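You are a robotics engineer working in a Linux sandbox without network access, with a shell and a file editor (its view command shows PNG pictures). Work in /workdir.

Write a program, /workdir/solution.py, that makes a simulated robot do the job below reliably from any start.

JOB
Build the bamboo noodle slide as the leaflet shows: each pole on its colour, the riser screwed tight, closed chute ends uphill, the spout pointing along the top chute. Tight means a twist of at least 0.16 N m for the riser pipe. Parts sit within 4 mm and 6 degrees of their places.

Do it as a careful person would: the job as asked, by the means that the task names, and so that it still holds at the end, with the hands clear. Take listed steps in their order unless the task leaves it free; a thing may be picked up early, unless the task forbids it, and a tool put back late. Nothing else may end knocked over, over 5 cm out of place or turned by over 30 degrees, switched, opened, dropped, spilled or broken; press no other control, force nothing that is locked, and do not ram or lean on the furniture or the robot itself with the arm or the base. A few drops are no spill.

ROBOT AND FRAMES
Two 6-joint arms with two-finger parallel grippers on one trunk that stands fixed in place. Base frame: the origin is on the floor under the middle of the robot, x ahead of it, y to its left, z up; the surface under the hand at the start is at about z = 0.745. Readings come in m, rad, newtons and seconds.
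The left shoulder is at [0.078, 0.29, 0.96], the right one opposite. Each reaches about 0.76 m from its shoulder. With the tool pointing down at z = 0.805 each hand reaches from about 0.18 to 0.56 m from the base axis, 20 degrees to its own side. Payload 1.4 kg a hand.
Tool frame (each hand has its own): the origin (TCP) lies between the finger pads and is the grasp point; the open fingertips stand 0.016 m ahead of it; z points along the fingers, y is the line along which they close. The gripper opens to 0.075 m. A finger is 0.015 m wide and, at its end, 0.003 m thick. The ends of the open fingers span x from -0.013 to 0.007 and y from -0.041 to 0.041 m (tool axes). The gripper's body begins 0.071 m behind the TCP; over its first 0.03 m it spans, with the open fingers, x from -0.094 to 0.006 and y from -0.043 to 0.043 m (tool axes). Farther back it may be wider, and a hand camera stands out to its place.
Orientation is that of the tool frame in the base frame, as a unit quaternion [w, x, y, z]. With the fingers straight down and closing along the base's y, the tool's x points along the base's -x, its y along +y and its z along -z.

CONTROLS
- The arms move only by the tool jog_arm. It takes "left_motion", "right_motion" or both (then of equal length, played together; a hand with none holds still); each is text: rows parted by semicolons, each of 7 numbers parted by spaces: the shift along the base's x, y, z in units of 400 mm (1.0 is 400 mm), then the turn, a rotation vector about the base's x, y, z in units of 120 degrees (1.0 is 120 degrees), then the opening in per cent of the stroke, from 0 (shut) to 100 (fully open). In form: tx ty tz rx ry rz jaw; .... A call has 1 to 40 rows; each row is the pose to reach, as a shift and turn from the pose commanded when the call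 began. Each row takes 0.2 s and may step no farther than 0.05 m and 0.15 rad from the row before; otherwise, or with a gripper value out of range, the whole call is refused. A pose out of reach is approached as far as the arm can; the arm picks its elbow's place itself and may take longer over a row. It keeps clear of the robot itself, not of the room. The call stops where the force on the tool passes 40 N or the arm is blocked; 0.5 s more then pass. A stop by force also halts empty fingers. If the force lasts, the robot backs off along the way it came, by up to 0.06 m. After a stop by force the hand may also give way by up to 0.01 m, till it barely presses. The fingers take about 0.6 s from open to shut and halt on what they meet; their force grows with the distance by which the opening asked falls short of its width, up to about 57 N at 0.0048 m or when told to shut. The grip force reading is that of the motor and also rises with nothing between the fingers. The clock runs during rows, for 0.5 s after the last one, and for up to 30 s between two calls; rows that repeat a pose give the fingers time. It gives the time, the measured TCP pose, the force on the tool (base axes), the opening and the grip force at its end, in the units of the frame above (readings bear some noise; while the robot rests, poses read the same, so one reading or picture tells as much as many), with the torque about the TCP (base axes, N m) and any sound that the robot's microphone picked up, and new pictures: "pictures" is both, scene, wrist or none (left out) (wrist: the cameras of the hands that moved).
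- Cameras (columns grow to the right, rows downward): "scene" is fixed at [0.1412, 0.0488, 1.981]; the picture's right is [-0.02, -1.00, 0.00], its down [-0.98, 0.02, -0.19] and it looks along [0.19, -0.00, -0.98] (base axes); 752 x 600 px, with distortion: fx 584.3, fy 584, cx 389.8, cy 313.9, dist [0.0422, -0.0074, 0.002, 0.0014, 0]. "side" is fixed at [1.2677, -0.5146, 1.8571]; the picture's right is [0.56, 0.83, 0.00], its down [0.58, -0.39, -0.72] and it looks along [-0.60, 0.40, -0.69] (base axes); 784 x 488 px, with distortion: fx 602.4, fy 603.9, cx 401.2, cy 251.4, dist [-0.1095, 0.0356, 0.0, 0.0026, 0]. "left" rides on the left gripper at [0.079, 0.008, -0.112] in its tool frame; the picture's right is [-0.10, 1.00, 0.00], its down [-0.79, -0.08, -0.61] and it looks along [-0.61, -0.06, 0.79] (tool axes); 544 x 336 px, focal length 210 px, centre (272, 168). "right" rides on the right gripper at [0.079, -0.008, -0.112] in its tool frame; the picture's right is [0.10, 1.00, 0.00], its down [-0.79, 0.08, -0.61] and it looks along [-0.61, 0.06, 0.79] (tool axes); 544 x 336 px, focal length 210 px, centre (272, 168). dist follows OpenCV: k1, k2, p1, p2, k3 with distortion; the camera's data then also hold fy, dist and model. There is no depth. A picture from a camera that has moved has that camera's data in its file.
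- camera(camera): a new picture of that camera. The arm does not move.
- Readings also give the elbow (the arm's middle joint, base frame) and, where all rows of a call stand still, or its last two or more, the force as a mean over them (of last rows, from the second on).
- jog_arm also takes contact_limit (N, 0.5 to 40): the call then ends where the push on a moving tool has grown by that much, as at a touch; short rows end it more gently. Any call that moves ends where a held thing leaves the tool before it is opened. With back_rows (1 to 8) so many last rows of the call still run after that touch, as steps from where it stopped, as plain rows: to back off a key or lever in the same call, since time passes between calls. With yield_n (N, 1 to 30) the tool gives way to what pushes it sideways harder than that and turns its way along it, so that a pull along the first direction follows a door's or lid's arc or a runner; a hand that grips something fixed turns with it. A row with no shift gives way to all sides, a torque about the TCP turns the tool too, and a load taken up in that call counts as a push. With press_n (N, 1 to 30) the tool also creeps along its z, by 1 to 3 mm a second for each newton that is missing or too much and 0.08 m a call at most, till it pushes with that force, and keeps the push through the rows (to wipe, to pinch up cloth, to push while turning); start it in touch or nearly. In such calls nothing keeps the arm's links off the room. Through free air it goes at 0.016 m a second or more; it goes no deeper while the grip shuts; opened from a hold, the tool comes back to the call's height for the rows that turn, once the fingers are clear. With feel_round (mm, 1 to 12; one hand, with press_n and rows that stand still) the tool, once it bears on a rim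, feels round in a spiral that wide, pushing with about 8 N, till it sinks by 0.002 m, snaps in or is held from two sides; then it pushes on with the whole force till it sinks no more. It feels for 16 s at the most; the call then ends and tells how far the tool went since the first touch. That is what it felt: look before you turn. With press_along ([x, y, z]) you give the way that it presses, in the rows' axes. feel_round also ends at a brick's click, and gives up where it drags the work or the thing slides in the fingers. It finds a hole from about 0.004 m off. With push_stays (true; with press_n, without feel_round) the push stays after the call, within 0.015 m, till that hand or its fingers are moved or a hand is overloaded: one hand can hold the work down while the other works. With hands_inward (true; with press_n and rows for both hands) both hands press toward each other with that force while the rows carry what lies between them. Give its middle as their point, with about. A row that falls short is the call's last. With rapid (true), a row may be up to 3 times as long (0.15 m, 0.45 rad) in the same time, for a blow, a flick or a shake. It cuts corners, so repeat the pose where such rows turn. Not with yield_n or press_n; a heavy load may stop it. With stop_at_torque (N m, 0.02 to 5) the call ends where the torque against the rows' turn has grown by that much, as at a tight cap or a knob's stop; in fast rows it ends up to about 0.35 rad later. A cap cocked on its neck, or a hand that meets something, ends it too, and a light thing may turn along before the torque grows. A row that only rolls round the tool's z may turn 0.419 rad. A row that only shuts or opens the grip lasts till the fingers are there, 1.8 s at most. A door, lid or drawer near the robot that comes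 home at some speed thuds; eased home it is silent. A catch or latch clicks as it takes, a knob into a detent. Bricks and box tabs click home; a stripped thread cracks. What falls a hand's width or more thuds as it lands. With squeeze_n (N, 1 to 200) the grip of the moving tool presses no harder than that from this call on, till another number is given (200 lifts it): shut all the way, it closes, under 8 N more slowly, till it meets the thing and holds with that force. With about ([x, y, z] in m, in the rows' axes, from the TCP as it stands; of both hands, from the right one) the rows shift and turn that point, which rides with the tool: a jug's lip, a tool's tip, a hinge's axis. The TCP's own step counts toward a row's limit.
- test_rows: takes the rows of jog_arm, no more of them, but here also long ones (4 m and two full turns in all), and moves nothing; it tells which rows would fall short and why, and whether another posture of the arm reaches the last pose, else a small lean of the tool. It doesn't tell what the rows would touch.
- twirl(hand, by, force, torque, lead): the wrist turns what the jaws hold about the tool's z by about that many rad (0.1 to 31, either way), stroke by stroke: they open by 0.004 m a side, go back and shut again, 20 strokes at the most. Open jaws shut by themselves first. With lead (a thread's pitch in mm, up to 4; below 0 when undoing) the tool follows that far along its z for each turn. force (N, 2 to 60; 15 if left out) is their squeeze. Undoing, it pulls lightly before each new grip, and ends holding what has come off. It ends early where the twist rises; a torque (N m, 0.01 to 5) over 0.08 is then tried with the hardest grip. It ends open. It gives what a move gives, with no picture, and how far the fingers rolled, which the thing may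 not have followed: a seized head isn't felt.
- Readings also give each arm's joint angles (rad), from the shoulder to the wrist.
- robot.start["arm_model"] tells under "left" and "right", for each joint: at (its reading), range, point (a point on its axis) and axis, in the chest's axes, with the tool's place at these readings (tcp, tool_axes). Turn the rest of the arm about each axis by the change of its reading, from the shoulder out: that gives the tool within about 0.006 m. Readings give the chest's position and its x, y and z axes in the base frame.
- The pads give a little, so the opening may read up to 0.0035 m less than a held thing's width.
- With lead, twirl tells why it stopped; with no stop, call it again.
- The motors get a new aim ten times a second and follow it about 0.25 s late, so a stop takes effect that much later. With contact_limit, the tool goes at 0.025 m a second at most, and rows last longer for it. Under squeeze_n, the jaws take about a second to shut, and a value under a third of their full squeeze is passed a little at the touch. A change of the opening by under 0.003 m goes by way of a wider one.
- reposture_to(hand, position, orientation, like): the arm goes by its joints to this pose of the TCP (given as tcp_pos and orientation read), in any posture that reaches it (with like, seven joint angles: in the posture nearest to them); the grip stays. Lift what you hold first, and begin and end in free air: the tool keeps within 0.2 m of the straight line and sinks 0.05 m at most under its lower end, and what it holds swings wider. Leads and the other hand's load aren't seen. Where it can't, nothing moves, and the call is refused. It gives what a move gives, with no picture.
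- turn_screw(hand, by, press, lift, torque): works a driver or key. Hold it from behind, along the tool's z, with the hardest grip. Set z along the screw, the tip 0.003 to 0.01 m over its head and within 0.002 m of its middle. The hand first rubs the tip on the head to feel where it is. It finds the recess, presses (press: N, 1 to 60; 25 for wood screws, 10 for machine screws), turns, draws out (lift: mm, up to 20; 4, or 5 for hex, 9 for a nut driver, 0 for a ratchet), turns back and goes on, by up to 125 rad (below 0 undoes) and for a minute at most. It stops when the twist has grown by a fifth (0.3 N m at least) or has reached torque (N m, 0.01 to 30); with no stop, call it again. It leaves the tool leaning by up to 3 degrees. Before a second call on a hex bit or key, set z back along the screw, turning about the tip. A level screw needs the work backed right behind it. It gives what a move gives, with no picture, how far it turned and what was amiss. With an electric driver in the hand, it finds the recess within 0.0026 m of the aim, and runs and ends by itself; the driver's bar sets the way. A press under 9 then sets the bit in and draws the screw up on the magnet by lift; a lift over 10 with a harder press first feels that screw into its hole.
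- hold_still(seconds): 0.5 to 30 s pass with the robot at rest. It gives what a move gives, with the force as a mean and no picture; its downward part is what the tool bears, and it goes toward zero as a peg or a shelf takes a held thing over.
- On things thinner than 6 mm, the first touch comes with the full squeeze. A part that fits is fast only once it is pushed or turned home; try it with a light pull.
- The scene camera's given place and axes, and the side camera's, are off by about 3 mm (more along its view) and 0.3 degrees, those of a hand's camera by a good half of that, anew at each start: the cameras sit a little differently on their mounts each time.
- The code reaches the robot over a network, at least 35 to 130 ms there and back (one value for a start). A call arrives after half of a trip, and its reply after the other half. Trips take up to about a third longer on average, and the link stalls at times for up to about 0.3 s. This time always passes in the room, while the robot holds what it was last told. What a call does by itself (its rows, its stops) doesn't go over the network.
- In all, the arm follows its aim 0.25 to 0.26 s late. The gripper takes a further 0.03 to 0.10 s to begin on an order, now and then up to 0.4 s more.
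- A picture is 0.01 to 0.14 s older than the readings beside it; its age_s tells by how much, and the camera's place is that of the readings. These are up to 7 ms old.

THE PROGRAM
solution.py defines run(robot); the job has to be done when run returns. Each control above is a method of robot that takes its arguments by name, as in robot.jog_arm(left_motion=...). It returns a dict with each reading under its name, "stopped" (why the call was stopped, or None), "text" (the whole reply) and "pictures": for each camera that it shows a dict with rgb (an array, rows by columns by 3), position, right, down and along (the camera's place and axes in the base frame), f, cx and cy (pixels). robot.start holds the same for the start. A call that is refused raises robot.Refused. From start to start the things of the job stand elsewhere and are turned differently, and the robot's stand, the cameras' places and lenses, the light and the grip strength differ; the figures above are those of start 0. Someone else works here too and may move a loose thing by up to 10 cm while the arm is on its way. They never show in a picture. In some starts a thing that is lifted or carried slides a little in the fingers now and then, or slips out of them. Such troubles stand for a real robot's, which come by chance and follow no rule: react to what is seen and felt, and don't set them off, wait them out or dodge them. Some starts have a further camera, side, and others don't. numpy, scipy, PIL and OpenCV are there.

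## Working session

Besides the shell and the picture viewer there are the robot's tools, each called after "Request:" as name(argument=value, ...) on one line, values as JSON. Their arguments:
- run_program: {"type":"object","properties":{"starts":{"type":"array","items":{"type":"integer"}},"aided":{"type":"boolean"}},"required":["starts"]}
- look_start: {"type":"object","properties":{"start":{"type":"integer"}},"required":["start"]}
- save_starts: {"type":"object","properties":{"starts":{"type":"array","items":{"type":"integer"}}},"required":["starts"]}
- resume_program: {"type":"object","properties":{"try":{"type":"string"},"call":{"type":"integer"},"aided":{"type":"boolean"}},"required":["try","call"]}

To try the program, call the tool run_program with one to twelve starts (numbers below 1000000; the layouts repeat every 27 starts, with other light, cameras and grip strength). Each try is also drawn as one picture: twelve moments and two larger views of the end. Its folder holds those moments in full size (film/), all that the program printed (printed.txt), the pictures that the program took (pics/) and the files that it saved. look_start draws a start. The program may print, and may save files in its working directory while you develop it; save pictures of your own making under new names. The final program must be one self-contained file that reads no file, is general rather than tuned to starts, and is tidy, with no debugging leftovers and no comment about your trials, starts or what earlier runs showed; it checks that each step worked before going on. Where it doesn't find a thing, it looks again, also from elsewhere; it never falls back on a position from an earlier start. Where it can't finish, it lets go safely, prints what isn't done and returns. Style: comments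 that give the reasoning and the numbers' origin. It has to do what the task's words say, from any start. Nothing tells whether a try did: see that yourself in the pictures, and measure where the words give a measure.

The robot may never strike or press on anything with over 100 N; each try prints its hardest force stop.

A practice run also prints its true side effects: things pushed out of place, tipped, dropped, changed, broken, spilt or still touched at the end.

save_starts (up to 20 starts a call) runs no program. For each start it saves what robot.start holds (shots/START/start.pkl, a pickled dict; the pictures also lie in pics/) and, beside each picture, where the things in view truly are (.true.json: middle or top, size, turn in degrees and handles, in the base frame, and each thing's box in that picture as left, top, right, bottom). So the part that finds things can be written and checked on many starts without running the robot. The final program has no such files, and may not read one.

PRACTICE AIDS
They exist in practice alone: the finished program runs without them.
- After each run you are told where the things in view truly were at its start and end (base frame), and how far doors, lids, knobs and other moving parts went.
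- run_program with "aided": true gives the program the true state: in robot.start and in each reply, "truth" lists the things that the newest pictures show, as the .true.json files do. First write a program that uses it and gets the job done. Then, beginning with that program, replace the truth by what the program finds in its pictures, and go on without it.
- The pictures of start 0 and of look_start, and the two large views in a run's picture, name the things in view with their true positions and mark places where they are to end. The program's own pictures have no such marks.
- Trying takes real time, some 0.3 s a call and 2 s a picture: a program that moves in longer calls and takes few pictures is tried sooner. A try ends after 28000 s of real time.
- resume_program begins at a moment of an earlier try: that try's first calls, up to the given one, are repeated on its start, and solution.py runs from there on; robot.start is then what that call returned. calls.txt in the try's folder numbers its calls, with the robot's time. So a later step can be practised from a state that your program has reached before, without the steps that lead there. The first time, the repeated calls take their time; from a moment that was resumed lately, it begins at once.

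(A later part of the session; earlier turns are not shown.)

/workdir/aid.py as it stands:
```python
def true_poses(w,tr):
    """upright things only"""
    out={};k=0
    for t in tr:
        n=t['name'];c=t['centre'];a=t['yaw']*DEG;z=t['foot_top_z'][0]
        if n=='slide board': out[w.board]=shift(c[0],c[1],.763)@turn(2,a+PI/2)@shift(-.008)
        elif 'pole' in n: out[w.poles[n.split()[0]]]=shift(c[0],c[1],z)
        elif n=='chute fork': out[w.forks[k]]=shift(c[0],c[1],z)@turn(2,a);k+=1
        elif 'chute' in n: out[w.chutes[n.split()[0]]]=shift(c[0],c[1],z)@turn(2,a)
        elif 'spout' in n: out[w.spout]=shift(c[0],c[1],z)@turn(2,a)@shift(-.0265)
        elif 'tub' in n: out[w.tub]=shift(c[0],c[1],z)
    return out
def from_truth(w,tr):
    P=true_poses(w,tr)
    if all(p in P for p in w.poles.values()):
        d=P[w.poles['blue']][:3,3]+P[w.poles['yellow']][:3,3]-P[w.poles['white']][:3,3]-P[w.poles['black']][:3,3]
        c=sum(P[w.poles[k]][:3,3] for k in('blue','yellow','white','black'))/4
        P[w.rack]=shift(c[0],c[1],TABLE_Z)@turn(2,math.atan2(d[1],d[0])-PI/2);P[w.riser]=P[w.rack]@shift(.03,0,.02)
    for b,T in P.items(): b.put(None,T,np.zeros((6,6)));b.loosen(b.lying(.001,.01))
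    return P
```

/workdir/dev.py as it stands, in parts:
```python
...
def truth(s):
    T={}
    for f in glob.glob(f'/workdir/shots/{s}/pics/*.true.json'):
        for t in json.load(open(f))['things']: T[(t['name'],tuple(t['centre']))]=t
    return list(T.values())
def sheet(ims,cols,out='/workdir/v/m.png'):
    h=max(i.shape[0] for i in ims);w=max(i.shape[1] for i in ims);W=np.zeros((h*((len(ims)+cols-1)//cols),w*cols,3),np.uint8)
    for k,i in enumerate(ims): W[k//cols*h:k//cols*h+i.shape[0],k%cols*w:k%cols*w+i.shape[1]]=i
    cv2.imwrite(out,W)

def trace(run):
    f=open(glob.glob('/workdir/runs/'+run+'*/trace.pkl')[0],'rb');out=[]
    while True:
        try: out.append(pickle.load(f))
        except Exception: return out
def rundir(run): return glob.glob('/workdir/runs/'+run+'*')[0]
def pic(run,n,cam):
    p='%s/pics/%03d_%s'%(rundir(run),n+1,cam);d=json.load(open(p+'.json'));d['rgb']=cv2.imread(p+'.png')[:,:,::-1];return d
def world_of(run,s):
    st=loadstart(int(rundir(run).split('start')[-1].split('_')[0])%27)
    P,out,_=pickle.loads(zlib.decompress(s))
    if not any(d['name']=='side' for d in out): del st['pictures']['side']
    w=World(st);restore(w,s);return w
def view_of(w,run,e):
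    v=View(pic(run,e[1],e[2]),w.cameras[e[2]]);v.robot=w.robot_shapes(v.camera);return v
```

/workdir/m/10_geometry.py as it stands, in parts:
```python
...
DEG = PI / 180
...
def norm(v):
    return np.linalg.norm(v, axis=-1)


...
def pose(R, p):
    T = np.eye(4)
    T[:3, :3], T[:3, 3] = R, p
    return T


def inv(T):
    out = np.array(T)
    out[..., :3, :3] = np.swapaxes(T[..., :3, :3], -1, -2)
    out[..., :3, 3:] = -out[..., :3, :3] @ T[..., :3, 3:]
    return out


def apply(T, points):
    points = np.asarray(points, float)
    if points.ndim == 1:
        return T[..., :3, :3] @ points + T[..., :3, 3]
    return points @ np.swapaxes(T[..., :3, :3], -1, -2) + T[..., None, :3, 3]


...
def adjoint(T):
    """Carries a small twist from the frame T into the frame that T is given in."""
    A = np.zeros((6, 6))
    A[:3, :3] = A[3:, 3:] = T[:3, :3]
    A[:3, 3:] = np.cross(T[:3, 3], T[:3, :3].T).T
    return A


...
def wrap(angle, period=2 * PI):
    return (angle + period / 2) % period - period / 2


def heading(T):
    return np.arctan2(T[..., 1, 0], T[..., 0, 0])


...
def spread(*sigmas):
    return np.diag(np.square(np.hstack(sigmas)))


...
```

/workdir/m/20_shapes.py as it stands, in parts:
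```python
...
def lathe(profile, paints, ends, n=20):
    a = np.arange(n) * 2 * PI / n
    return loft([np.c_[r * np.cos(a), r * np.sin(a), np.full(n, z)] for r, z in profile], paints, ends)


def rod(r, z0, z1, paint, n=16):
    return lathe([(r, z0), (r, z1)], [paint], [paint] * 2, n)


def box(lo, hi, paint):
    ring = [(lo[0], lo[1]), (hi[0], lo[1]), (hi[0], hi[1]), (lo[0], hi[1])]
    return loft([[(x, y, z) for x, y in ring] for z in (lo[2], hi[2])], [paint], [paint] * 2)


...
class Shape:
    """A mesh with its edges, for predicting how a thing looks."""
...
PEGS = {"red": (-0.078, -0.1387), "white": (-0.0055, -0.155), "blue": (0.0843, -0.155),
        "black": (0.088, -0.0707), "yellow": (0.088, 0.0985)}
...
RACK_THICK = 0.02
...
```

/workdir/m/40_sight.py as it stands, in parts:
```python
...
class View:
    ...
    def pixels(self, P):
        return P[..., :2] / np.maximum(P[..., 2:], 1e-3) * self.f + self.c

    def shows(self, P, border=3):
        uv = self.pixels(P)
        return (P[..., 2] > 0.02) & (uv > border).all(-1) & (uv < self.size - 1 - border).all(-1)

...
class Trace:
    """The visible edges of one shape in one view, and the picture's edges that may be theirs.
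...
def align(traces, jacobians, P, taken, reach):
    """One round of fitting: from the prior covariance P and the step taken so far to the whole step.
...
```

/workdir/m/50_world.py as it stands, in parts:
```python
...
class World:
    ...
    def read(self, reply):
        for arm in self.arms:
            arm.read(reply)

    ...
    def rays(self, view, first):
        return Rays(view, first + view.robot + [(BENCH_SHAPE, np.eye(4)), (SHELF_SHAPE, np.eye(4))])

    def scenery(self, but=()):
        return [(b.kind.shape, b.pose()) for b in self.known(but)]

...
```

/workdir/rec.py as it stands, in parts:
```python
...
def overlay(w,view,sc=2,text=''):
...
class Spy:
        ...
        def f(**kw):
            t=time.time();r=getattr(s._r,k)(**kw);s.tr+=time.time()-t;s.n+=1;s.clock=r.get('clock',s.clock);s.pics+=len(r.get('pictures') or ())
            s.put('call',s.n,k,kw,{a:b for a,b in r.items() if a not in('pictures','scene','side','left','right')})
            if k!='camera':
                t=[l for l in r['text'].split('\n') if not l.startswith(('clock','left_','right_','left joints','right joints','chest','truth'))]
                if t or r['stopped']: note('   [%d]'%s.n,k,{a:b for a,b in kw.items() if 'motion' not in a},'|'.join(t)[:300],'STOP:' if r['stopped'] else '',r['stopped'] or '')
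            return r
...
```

Request:
run_program(starts=[0,1,4,15])

```text
start 0: the program ran to its end; ended at 60 s after 27 calls; force stops 0; side effects: none; picture: runs/008_start0/film.png
truly, at the start (base frame, m): slide board middle [0.337, 0.154, 0.803], turned -89.0 degrees; medium chute middle [0.321, 0.507, 0.757], turned -180.0 degrees; short chute middle [0.284, 0.43, 0.757], turned 180.0 degrees; long chute middle [0.385, 0.608, 0.757], turned -167.0 degrees; red banded pole middle [0.471, -0.193, 0.808], turned -92.0 degrees; chute fork middle [0.517, 0.091, 0.765], turned -1.0 degrees; blue banded pole middle [0.473, -0.133, 0.836], turned -92.0 degrees; chute fork middle [0.544, -0.011, 0.765], turned -179.0 degrees; white banded pole middle [0.47, -0.253, 0.831], turned -92.0 degrees; chute fork middle [0.46, -0.321, 0.765], turned 99.0 degrees; yellow banded pole middle [0.533, -0.135, 0.87], turned -92.0 degrees; chute fork middle [0.659, -0.133, 0.765], turned 151.0 degrees; black banded pole middle [0.53, -0.254, 0.859], turned -92.0 degrees; chute fork middle [0.379, -0.279, 0.765], turned 1.0 degrees; bamboo spout middle [0.258, -0.317, 0.762], turned -11.0 degrees; wooden tub middle [0.271, -0.165, 0.769], turned -93.0 degrees
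truly, at the end (base frame, m): slide board middle [0.337, 0.154, 0.803], turned -89.0 degrees; medium chute middle [0.321, 0.507, 0.757], turned -180.0 degrees; short chute middle [0.284, 0.43, 0.757], turned 180.0 degrees; long chute middle [0.385, 0.608, 0.757], turned -167.0 degrees; red banded pole middle [0.471, -0.193, 0.808], turned -92.0 degrees; chute fork middle [0.517, 0.091, 0.765], turned -1.0 degrees; blue banded pole middle [0.473, -0.133, 0.836], turned -92.0 degrees; chute fork middle [0.544, -0.011, 0.765], turned -179.0 degrees; white banded pole middle [0.47, -0.253, 0.831], turned -92.0 degrees; chute fork middle [0.46, -0.321, 0.765], turned 99.0 degrees; yellow banded pole middle [0.533, -0.135, 0.87], turned -92.0 degrees; chute fork middle [0.659, -0.133, 0.765], turned 151.0 degrees; black banded pole middle [0.53, -0.254, 0.859], turned -92.0 degrees; chute fork middle [0.379, -0.279, 0.765], turned 1.0 degrees; bamboo spout middle [0.258, -0.317, 0.762], turned -11.0 degrees; wooden tub middle [0.271, -0.165, 0.769], turned -93.0 degrees
[]

start 1: the program ran to its end; ended at 60 s after 28 calls; force stops 0; side effects: none; picture: runs/008_start1/film.png
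truly, at the start (base frame, m): slide board middle [0.283, 0.088, 0.803], turned -91.0 degrees; medium chute middle [0.317, 0.458, 0.757], turned -180.0 degrees; short chute middle [0.25, 0.366, 0.757], turned 175.0 degrees; long chute middle [0.387, 0.551, 0.757], turned -170.0 degrees; red banded pole middle [0.432, -0.234, 0.808], turned -96.0 degrees; chute fork middle [0.473, 0.028, 0.765], turned 144.0 degrees; blue banded pole middle [0.439, -0.174, 0.836], turned -96.0 degrees; chute fork middle [0.343, -0.353, 0.765], turned -15.0 degrees; white banded pole middle [0.426, -0.293, 0.831], turned -96.0 degrees; chute fork middle [0.599, -0.255, 0.765], turned 3.0 degrees; yellow banded pole middle [0.499, -0.181, 0.87], turned -96.0 degrees; chute fork middle [0.342, -0.273, 0.765], turned -108.0 degrees; black banded pole middle [0.485, -0.3, 0.859], turned -96.0 degrees; chute fork middle [0.449, -0.376, 0.765], turned -103.0 degrees; bamboo spout middle [0.208, -0.339, 0.762], turned 11.0 degrees; wooden tub middle [0.204, -0.216, 0.769], turned -91.0 degrees
truly, at the end (base frame, m): slide board middle [0.283, 0.088, 0.803], turned -91.0 degrees; medium chute middle [0.317, 0.458, 0.757], turned -180.0 degrees; short chute middle [0.25, 0.366, 0.757], turned 175.0 degrees; long chute middle [0.387, 0.551, 0.757], turned -170.0 degrees; red banded pole middle [0.432, -0.234, 0.808], turned -96.0 degrees; chute fork middle [0.473, 0.028, 0.765], turned 144.0 degrees; blue banded pole middle [0.439, -0.174, 0.836], turned -96.0 degrees; chute fork middle [0.343, -0.353, 0.765], turned -15.0 degrees; white banded pole middle [0.426, -0.293, 0.831], turned -96.0 degrees; chute fork middle [0.599, -0.255, 0.765], turned 3.0 degrees; yellow banded pole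 middle [0.499, -0.181, 0.87], turned -96.0 degrees; chute fork middle [0.342, -0.273, 0.765], turned -108.0 degrees; black banded pole middle [0.485, -0.3, 0.859], turned -96.0 degrees; chute fork middle [0.449, -0.376, 0.765], turned -103.0 degrees; bamboo spout middle [0.208, -0.339, 0.762], turned 11.0 degrees; wooden tub middle [0.204, -0.216, 0.769], turned -91.0 degrees
[]

start 4: the program ran to its end; ended at 64 s after 28 calls; force stops 0; side effects: none; picture: runs/008_start4/film.png
truly, at the start (base frame, m): slide board middle [0.336, 0.008, 0.803], turned -86.0 degrees; medium chute middle [0.36, 0.355, 0.757], turned -180.0 degrees; short chute middle [0.29, 0.28, 0.757], turned 180.0 degrees; long chute middle [0.456, 0.478, 0.757], turned -160.0 degrees; red banded pole middle [0.508, -0.326, 0.808], turned -91.0 degrees; chute fork middle [0.528, -0.067, 0.765], turned -155.0 degrees; blue banded pole middle [0.509, -0.266, 0.836], turned -91.0 degrees; chute fork middle [0.397, -0.258, 0.765], turned -127.0 degrees; white banded pole middle [0.507, -0.386, 0.831], turned -91.0 degrees; chute fork middle [0.427, -0.342, 0.765], turned -66.0 degrees; yellow banded pole middle [0.569, -0.267, 0.87], turned -91.0 degrees; chute fork middle [0.4, -0.419, 0.765], turned 136.0 degrees; black banded pole middle [0.567, -0.387, 0.859], turned -91.0 degrees; chute fork middle [0.606, -0.459, 0.765], turned 68.0 degrees; bamboo spout middle [0.256, -0.44, 0.762], turned 169.0 degrees; wooden tub middle [0.257, -0.305, 0.769], turned -86.0 degrees
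truly, at the end (base frame, m): slide board middle [0.336, 0.008, 0.803], turned -86.0 degrees; medium chute middle [0.36, 0.355, 0.757], turned -180.0 degrees; short chute middle [0.29, 0.28, 0.757], turned 180.0 degrees; long chute middle [0.456, 0.478, 0.757], turned -160.0 degrees; red banded pole middle [0.508, -0.326, 0.808], turned -91.0 degrees; chute fork middle [0.528, -0.067, 0.765], turned -155.0 degrees; blue banded pole middle [0.509, -0.266, 0.836], turned -91.0 degrees; chute fork middle [0.397, -0.258, 0.765], turned -127.0 degrees; white banded pole middle [0.507, -0.386, 0.831], turned -91.0 degrees; chute fork middle [0.427, -0.342, 0.765], turned -66.0 degrees; yellow banded pole middle [0.569, -0.267, 0.87], turned -91.0 degrees; chute fork middle [0.4, -0.419, 0.765], turned 136.0 degrees; black banded pole middle [0.567, -0.387, 0.859], turned -91.0 degrees; chute fork middle [0.606, -0.459, 0.765], turned 68.0 degrees; bamboo spout middle [0.256, -0.44, 0.762], turned 169.0 degrees; wooden tub middle [0.257, -0.305, 0.769], turned -86.0 degrees
[]

start 15: the program ran to its end; ended at 58 s after 27 calls; force stops 0; side effects: none; picture: runs/008_start15/film.png
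truly, at the start (base frame, m): slide board middle [0.395, -0.047, 0.803], turned -88.0 degrees; medium chute middle [0.41, 0.305, 0.757], turned -180.0 degrees; short chute middle [0.337, 0.223, 0.757], turned 173.0 degrees; long chute middle [0.404, 0.433, 0.757], turned 157.0 degrees; red banded pole middle [0.509, -0.384, 0.808], turned -102.0 degrees; chute fork middle [0.596, -0.236, 0.765], turned -165.0 degrees; blue banded pole middle [0.521, -0.325, 0.836], turned -102.0 degrees; chute fork middle [0.666, -0.412, 0.765], turned 57.0 degrees; white banded pole middle [0.496, -0.443, 0.831], turned -102.0 degrees; chute fork middle [0.415, -0.502, 0.765], turned -111.0 degrees; yellow banded pole middle [0.58, -0.338, 0.87], turned -102.0 degrees; chute fork middle [0.434, -0.319, 0.765], turned -168.0 degrees; black banded pole middle [0.555, -0.455, 0.859], turned -102.0 degrees; chute fork middle [0.555, -0.527, 0.765], turned 104.0 degrees; bamboo spout middle [0.265, -0.486, 0.762], turned 68.0 degrees; wooden tub middle [0.31, -0.345, 0.769], turned -90.0 degrees
truly, at the end (base frame, m): slide board middle [0.395, -0.047, 0.803], turned -88.0 degrees; medium chute middle [0.41, 0.305, 0.757], turned -180.0 degrees; short chute middle [0.337, 0.223, 0.757], turned 173.0 degrees; long chute middle [0.404, 0.433, 0.757], turned 157.0 degrees; red banded pole middle [0.509, -0.384, 0.808], turned -102.0 degrees; chute fork middle [0.596, -0.236, 0.765], turned -165.0 degrees; blue banded pole middle [0.521, -0.325, 0.836], turned -102.0 degrees; chute fork middle [0.666, -0.412, 0.765], turned 57.0 degrees; white banded pole middle [0.496, -0.443, 0.831], turned -102.0 degrees; chute fork middle [0.415, -0.502, 0.765], turned -111.0 degrees; yellow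 banded pole middle [0.58, -0.338, 0.87], turned -102.0 degrees; chute fork middle [0.434, -0.319, 0.765], turned -168.0 degrees; black banded pole middle [0.555, -0.455, 0.859], turned -102.0 degrees; chute fork middle [0.555, -0.527, 0.765], turned 104.0 degrees; bamboo spout middle [0.265, -0.486, 0.762], turned 68.0 degrees; wooden tub middle [0.31, -0.345, 0.769], turned -90.0 degrees
[]
```

```bash
cd /workdir && cat > ov.py <<'E'
"""python3 ov.py run cols scale call... : overlays after the looks (call numbers, or a-b ranges; suffix :cam filter)"""
exec(open('dev.py').read())
run,cols,sc=sys.argv[1],int(sys.argv[2]),float(sys.argv[3]);L=[e for e in trace(run) if e[0]=='look'];ims=[]
for a in sys.argv[4:]:
    a,_,cam=a.partition(':');a,_,b=a.partition('-');b=b or a
    for e in L:
        if int(a)<=e[1]<=int(b) and (not cam or e[2] in cam.replace('w','left right')):
            w=world_of(run,e[4]);v=view_of(w,run,e);im=overlay(w,v,sc,'%d %s'%e[1:3])
            if e[2] in('left','right'): im=im[::-1,::-1].copy();cv2.putText(im,'%d %s'%e[1:3],(4,14),0,.5,(0,255,255),1)
            ims.append(im)
sheet(ims,cols)
E
cat > chk.py <<'E'
exec(open('dev.py').read())
for run in sys.argv[1:]:
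    m=[e for e in trace(run) if e[0]=='mark' and e[2]=='surveyed'][0];w=world_of(run,m[3]);P=true_poses(w,truth(int(run.split('start')[1])%27));o=[]
    off=np.median([w.poles[c].pose()[:3,3]-P[w.poles[c]][:3,3] for c in PEGS],0)
    for b in w.things:
        if b.T is None: o.append(b.name+':MISSING');continue
        if b in P or b.name=='fork':
            c=[T for k,T in P.items() if k.name==b.name];T=min(c,key=lambda T:norm(T[:3,3]-b.pose()[:3,3]))
            d=norm(T[:3,3]+off-b.pose()[:3,3])*1e3;a=abs(wrap(heading(T)-heading(b.pose()),b.kind.period))/DEG if b.kind.period else 0
            if d>2.5 or a>2: o.append('%s:%.0fmm/%.0fdeg'%(b.name,d,a))
    print(run,(off*1e3).round(1),o)
E
python3 chk.py 008_start0 008_start1 008_start4 008_start15; head -18 runs/008_start15/log.txt; tail -1 runs/008_start15/log.txt; python3 ov.py 008_start15 3 1 1-30:w
```

```text
008_start0 [ 3.5 -0.5 -0.5] []
008_start1 [ 0.   4.8 -0.1] []
008_start4 [-3.6 -5.3 -0.1] ['long chute:3mm/1deg']
008_start15 [-0.4 -5.7 -0.7] ['spout:1mm/2deg']
[5 10s] MARK parked
[5 10s] ['fork', 'fork']
[9 24s] left 1 [-0.003 -0.003 -0.004 -0.013  0.004 -0.027]
[11 26s] left 1 [-0.006 -0.002 -0.001 -0.017 -0.003 -0.031]
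[13 29s] left 1 [-0.005 -0.001 -0.    -0.018 -0.002 -0.027]
[15 32s] left 1 [-0.     0.002 -0.005 -0.02  -0.    -0.022]
[18 41s] right 1 [-0.012 -0.007 -0.002 -0.012 -0.034  0.009]
[20 44s] right 1 [-0.011 -0.007 -0.001 -0.009 -0.039  0.01 ]
[22 46s] right 1 [-0.009 -0.006  0.011 -0.017 -0.044  0.017]
[24 50s] right 1 [-0.009  0.002  0.013 -0.028 -0.043  0.016]
[26 54s] right 1 [-0.009 -0.002  0.002 -0.013 -0.041  0.014]
[27 58s] MARK glanced
[27 58s] MARK surveyed
board [ 0.3877 -0.0534  0.7636] 2.3 [0.68 0.5  0.94]
rack [ 0.5376 -0.3959  0.7443] -11.9 [0.49 0.35 0.75]
leaflet [ 0.6612 -0.1366  0.7467] -2.3 [0.66 0.36 0.88]
riser [ 0.567  -0.4022  0.7641] -11.9 
tub [ 0.3099 -0.3511  0.7455] -0.4 [0.84 0.63 0.86]
[27 58s] real 72 s, robot calls 51 s, 14 picsTraceback (most recent call last):
  File "/workdir/ov.py", line 8, in <module>
    w=world_of(run,e[4]);v=view_of(w,run,e);im=overlay(w,v,sc,'%d %s'%e[1:3])
                           ~~~~~~~^^^^^^^^^
  File "<string>", line 29, in view_of
  File "<string>", line 22, in pic
FileNotFoundError: [Errno 2] No such file or directory: '/workdir/runs/008_start15/pics/012_left.json'
```

View /workdir/v/m.png

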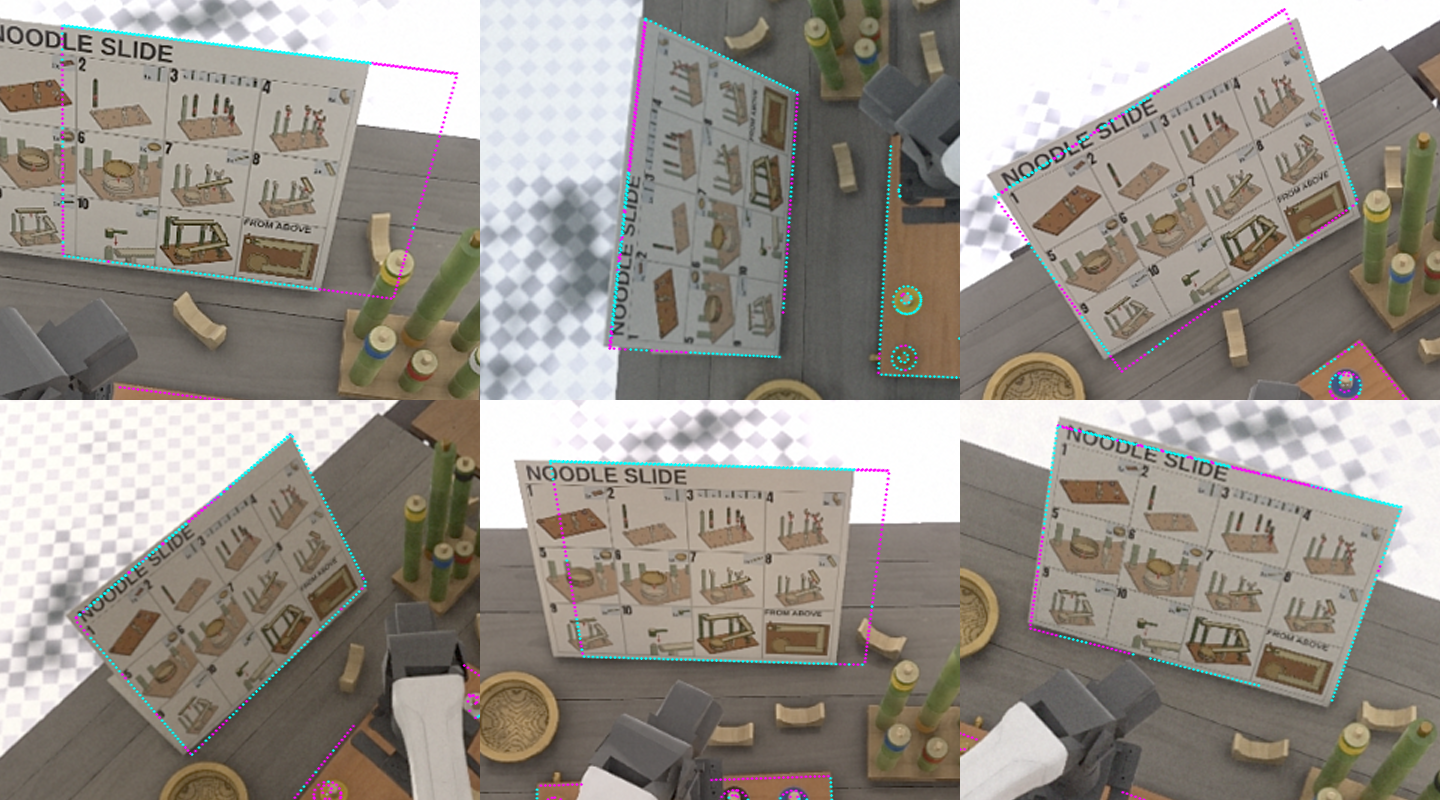

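```bash
cd /workdir && ls runs/008_start15/pics/*.png | xargs -n1 basename | tr '\n' ' '; cat runs/008_start15/calls.txt | tr '\n' ';'
```

```text
000_left.png 000_right.png 000_scene.png 000_side.png 004_scene.png 005_scene.png 006_side.png 007_scene.png 008_side.png 010_left.png 013_left.png 015_left.png 018_left.png 022_right.png 025_right.png 027_right.png 030_right.png 032_right.png 1 6.9 s jog_arm;2 10.1 s jog_arm;3 10.2 s camera;4 11.0 s camera;5 11.1 s camera;6 19.3 s camera;7 19.6 s camera;8 24.2 s jog_arm;9 24.3 s camera;10 26.5 s jog_arm;11 26.6 s camera;12 29.3 s jog_arm;13 29.4 s camera;14 31.7 s jog_arm;15 31.8 s camera;16 37.3 s jog_arm;17 41.3 s jog_arm;18 41.4 s camera;19 43.9 s jog_arm;20 43.9 s camera;21 46.4 s jog_arm;22 46.4 s camera;23 49.8 s jog_arm;24 49.9 s camera;25 54.1 s jog_arm;26 54.2 s camera;27 58.1 s jog_arm;
```

```bash
cd /workdir && python3 - <<'E'
s=open('dev.py').read()
a=s.index('def pic(');b=s.index('def world_of')
s=s[:a]+'''_P={}
def pic(run,n,cam):
    if (run,cam) not in _P:
        calls=[e[1] for e in trace(run) if e[0]=='call' and e[2]=='camera' and e[3]['camera']==cam]
        fs=sorted(glob.glob('%s/pics/*_%s.png'%(rundir(run),cam)),key=lambda f:int(f.split('/')[-1].split('_')[0]))
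        _P[run,cam]=dict(zip(calls,fs[len(fs)-len(calls):]))
    p=_P[run,cam][n][:-4];d=json.load(open(p+'.json'));d['rgb']=cv2.imread(p+'.png')[:,:,::-1];return d
'''+s[b:]
s=s.replace("def trace(run):\n","import functools\n@functools.cache\ndef trace(run):\n")
open('dev.py','w').write(s)
E
python3 ov.py 008_start15 3 1 1-30:w
```

```text
(no output)
```

View /workdir/v/m.png

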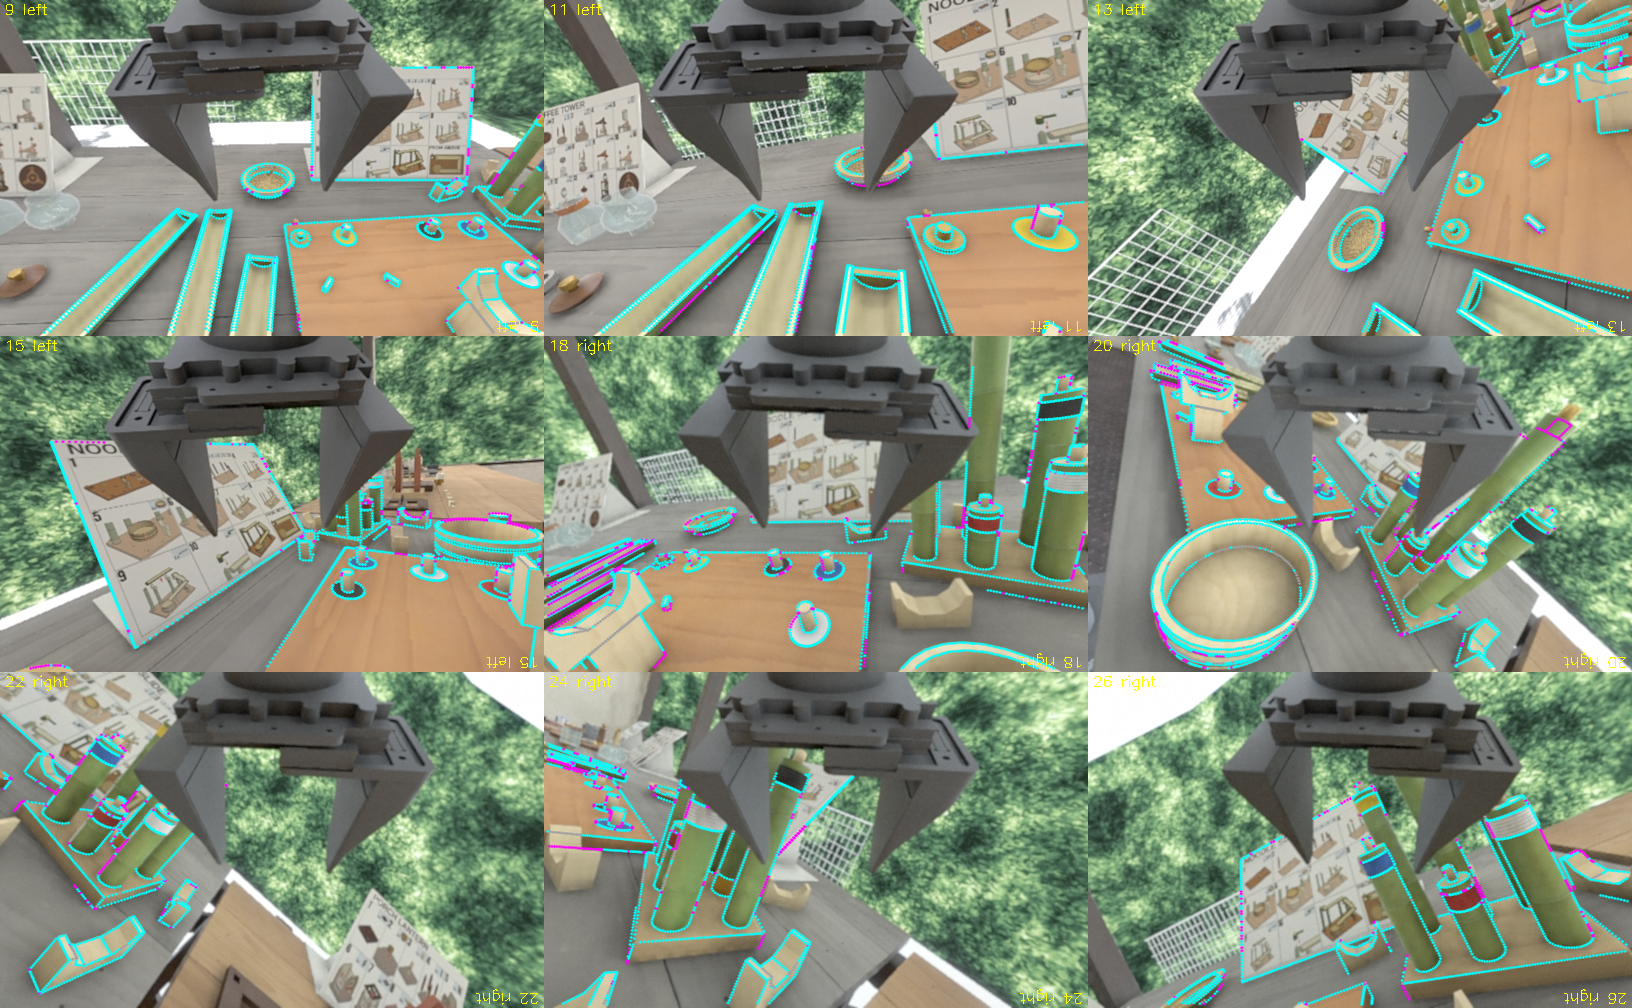

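```bash
cd /workdir && cat > dims.py <<'E'
exec(open('dev.py').read())
import scipy.optimize as so
def gather(runs,cams=('left','right','scene','side'),lo=0,hi=1e9,step=1):
    D=[]
    for run in runs:
        for e in [e for e in trace(run) if e[0]=='look' and e[2] in cams and lo<=e[1]<=hi][::step]:
            w=world_of(run,e[4]);D.append((w,view_of(w,run,e)))
    return D
def hits(D,get,shape,free=None):
    tot=n=0
    for w,v in D:
        for b in get(w):
            if b.T is None: continue
            t=Trace(w.rays(v,[(shape,b.pose())]+w.scenery([b])),0,shape,b.pose())
            if t.count>7:
                t.scan(3);y=np.zeros(7)
                if free is not None:
                    A=adjoint(inv(v.T)@b.pose());y=align([t],[A],free,np.zeros(6),3)[2][0]
                c=(np.minimum(2.5*t.score,1)*np.exp(-((t.offset-(t.J@y)[:,None])/.8)**2)).max(1);tot+=c.sum();n+=len(c)
    return tot-.5*n,tot/max(n,1)
def scan(D,get,make,p,steps,free=None,rounds=2):
    p=dict(p)
    for r in range(rounds):
        for k,s in steps.items():
            vals=p[k]+s*np.arange(-3,4)/(1+r);h=[hits(D,get,make(**{**p,k:x}),free) for x in vals];i=int(np.argmax([a for a,_ in h]));p[k]=vals[i]
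            print(k,round(p[k],4),np.round([a for a,_ in h]).astype(int),round(h[i][1],3),flush=True)
    return p
E
cat > t.py <<'E'
exec(open('dims.py').read())
D=gather(['008_start%d'%s for s in(0,1,4,15)],lo=6)
def riser(top,nip,rn,r,collar):
    return Shape(lathe([(r, 0), (r, collar), (r, top)], ["brass", "green"], ["brass", "green"]),rod(rn, top, top + nip, "brass", 12))
scan(D,lambda w:[w.riser],riser,dict(top=.26,nip=.016,rn=.0072,r=.0155,collar=.0235),dict(top=.004,nip=.002,rn=.0005,r=.0004,collar=.002),spread(.0005,.0005,.0002,.004,.004,0))
def rack(a,b,t): return Shape(box((-a,-b,RACK_THICK-t),(a,b,RACK_THICK),'rack'))
scan(D,lambda w:[w.rack],rack,dict(a=.0545,b=.0845,t=.02),dict(a=.0005,b=.0005,t=.001),rounds=1)
ims=[]
for w,v in D:
    P=apply(inv(v.T)@w.riser.pose(),(0,0,.265))
    if v.shows(P,25) and P[2]<.45:
        u=v.pixels(P).astype(int);ims.append(cv2.resize(v.rgb[u[1]-24:u[1]+24,u[0]-24:u[0]+24,::-1].astype(np.uint8),None,fx=5,fy=5,interpolation=cv2.INTER_CUBIC))
sheet(ims[:10],5)
E
python3 t.py
```

```text
top 0.26 [122 137 147 160 135 118 110] 0.588
nip 0.014 [163 172 175 160 155 146 138] 0.596
rn 0.0072 [160 162 165 175 160 159 145] 0.596
r 0.0155 [ 66 125 167 175 158 135  73] 0.596
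collar 0.0235 [ 97 111 143 175 141 132 117] 0.596
top 0.26 [136 145 157 175 169 143 127] 0.596
nip 0.014 [165 172 174 175 168 160 160] 0.596
rn 0.0072 [169 165 166 175 167 160 159] 0.596
r 0.0155 [154 167 159 175 161 158 159] 0.596
collar 0.0235 [130 143 164 175 166 141 136] 0.596
a 0.0545 [  54  117  165  180   92  -79 -274] 0.557
b 0.084 [213 311 311 180  52 -22 -63] 0.6
t 0.018 [406 545 420 311 274 272 280] 0.653
```

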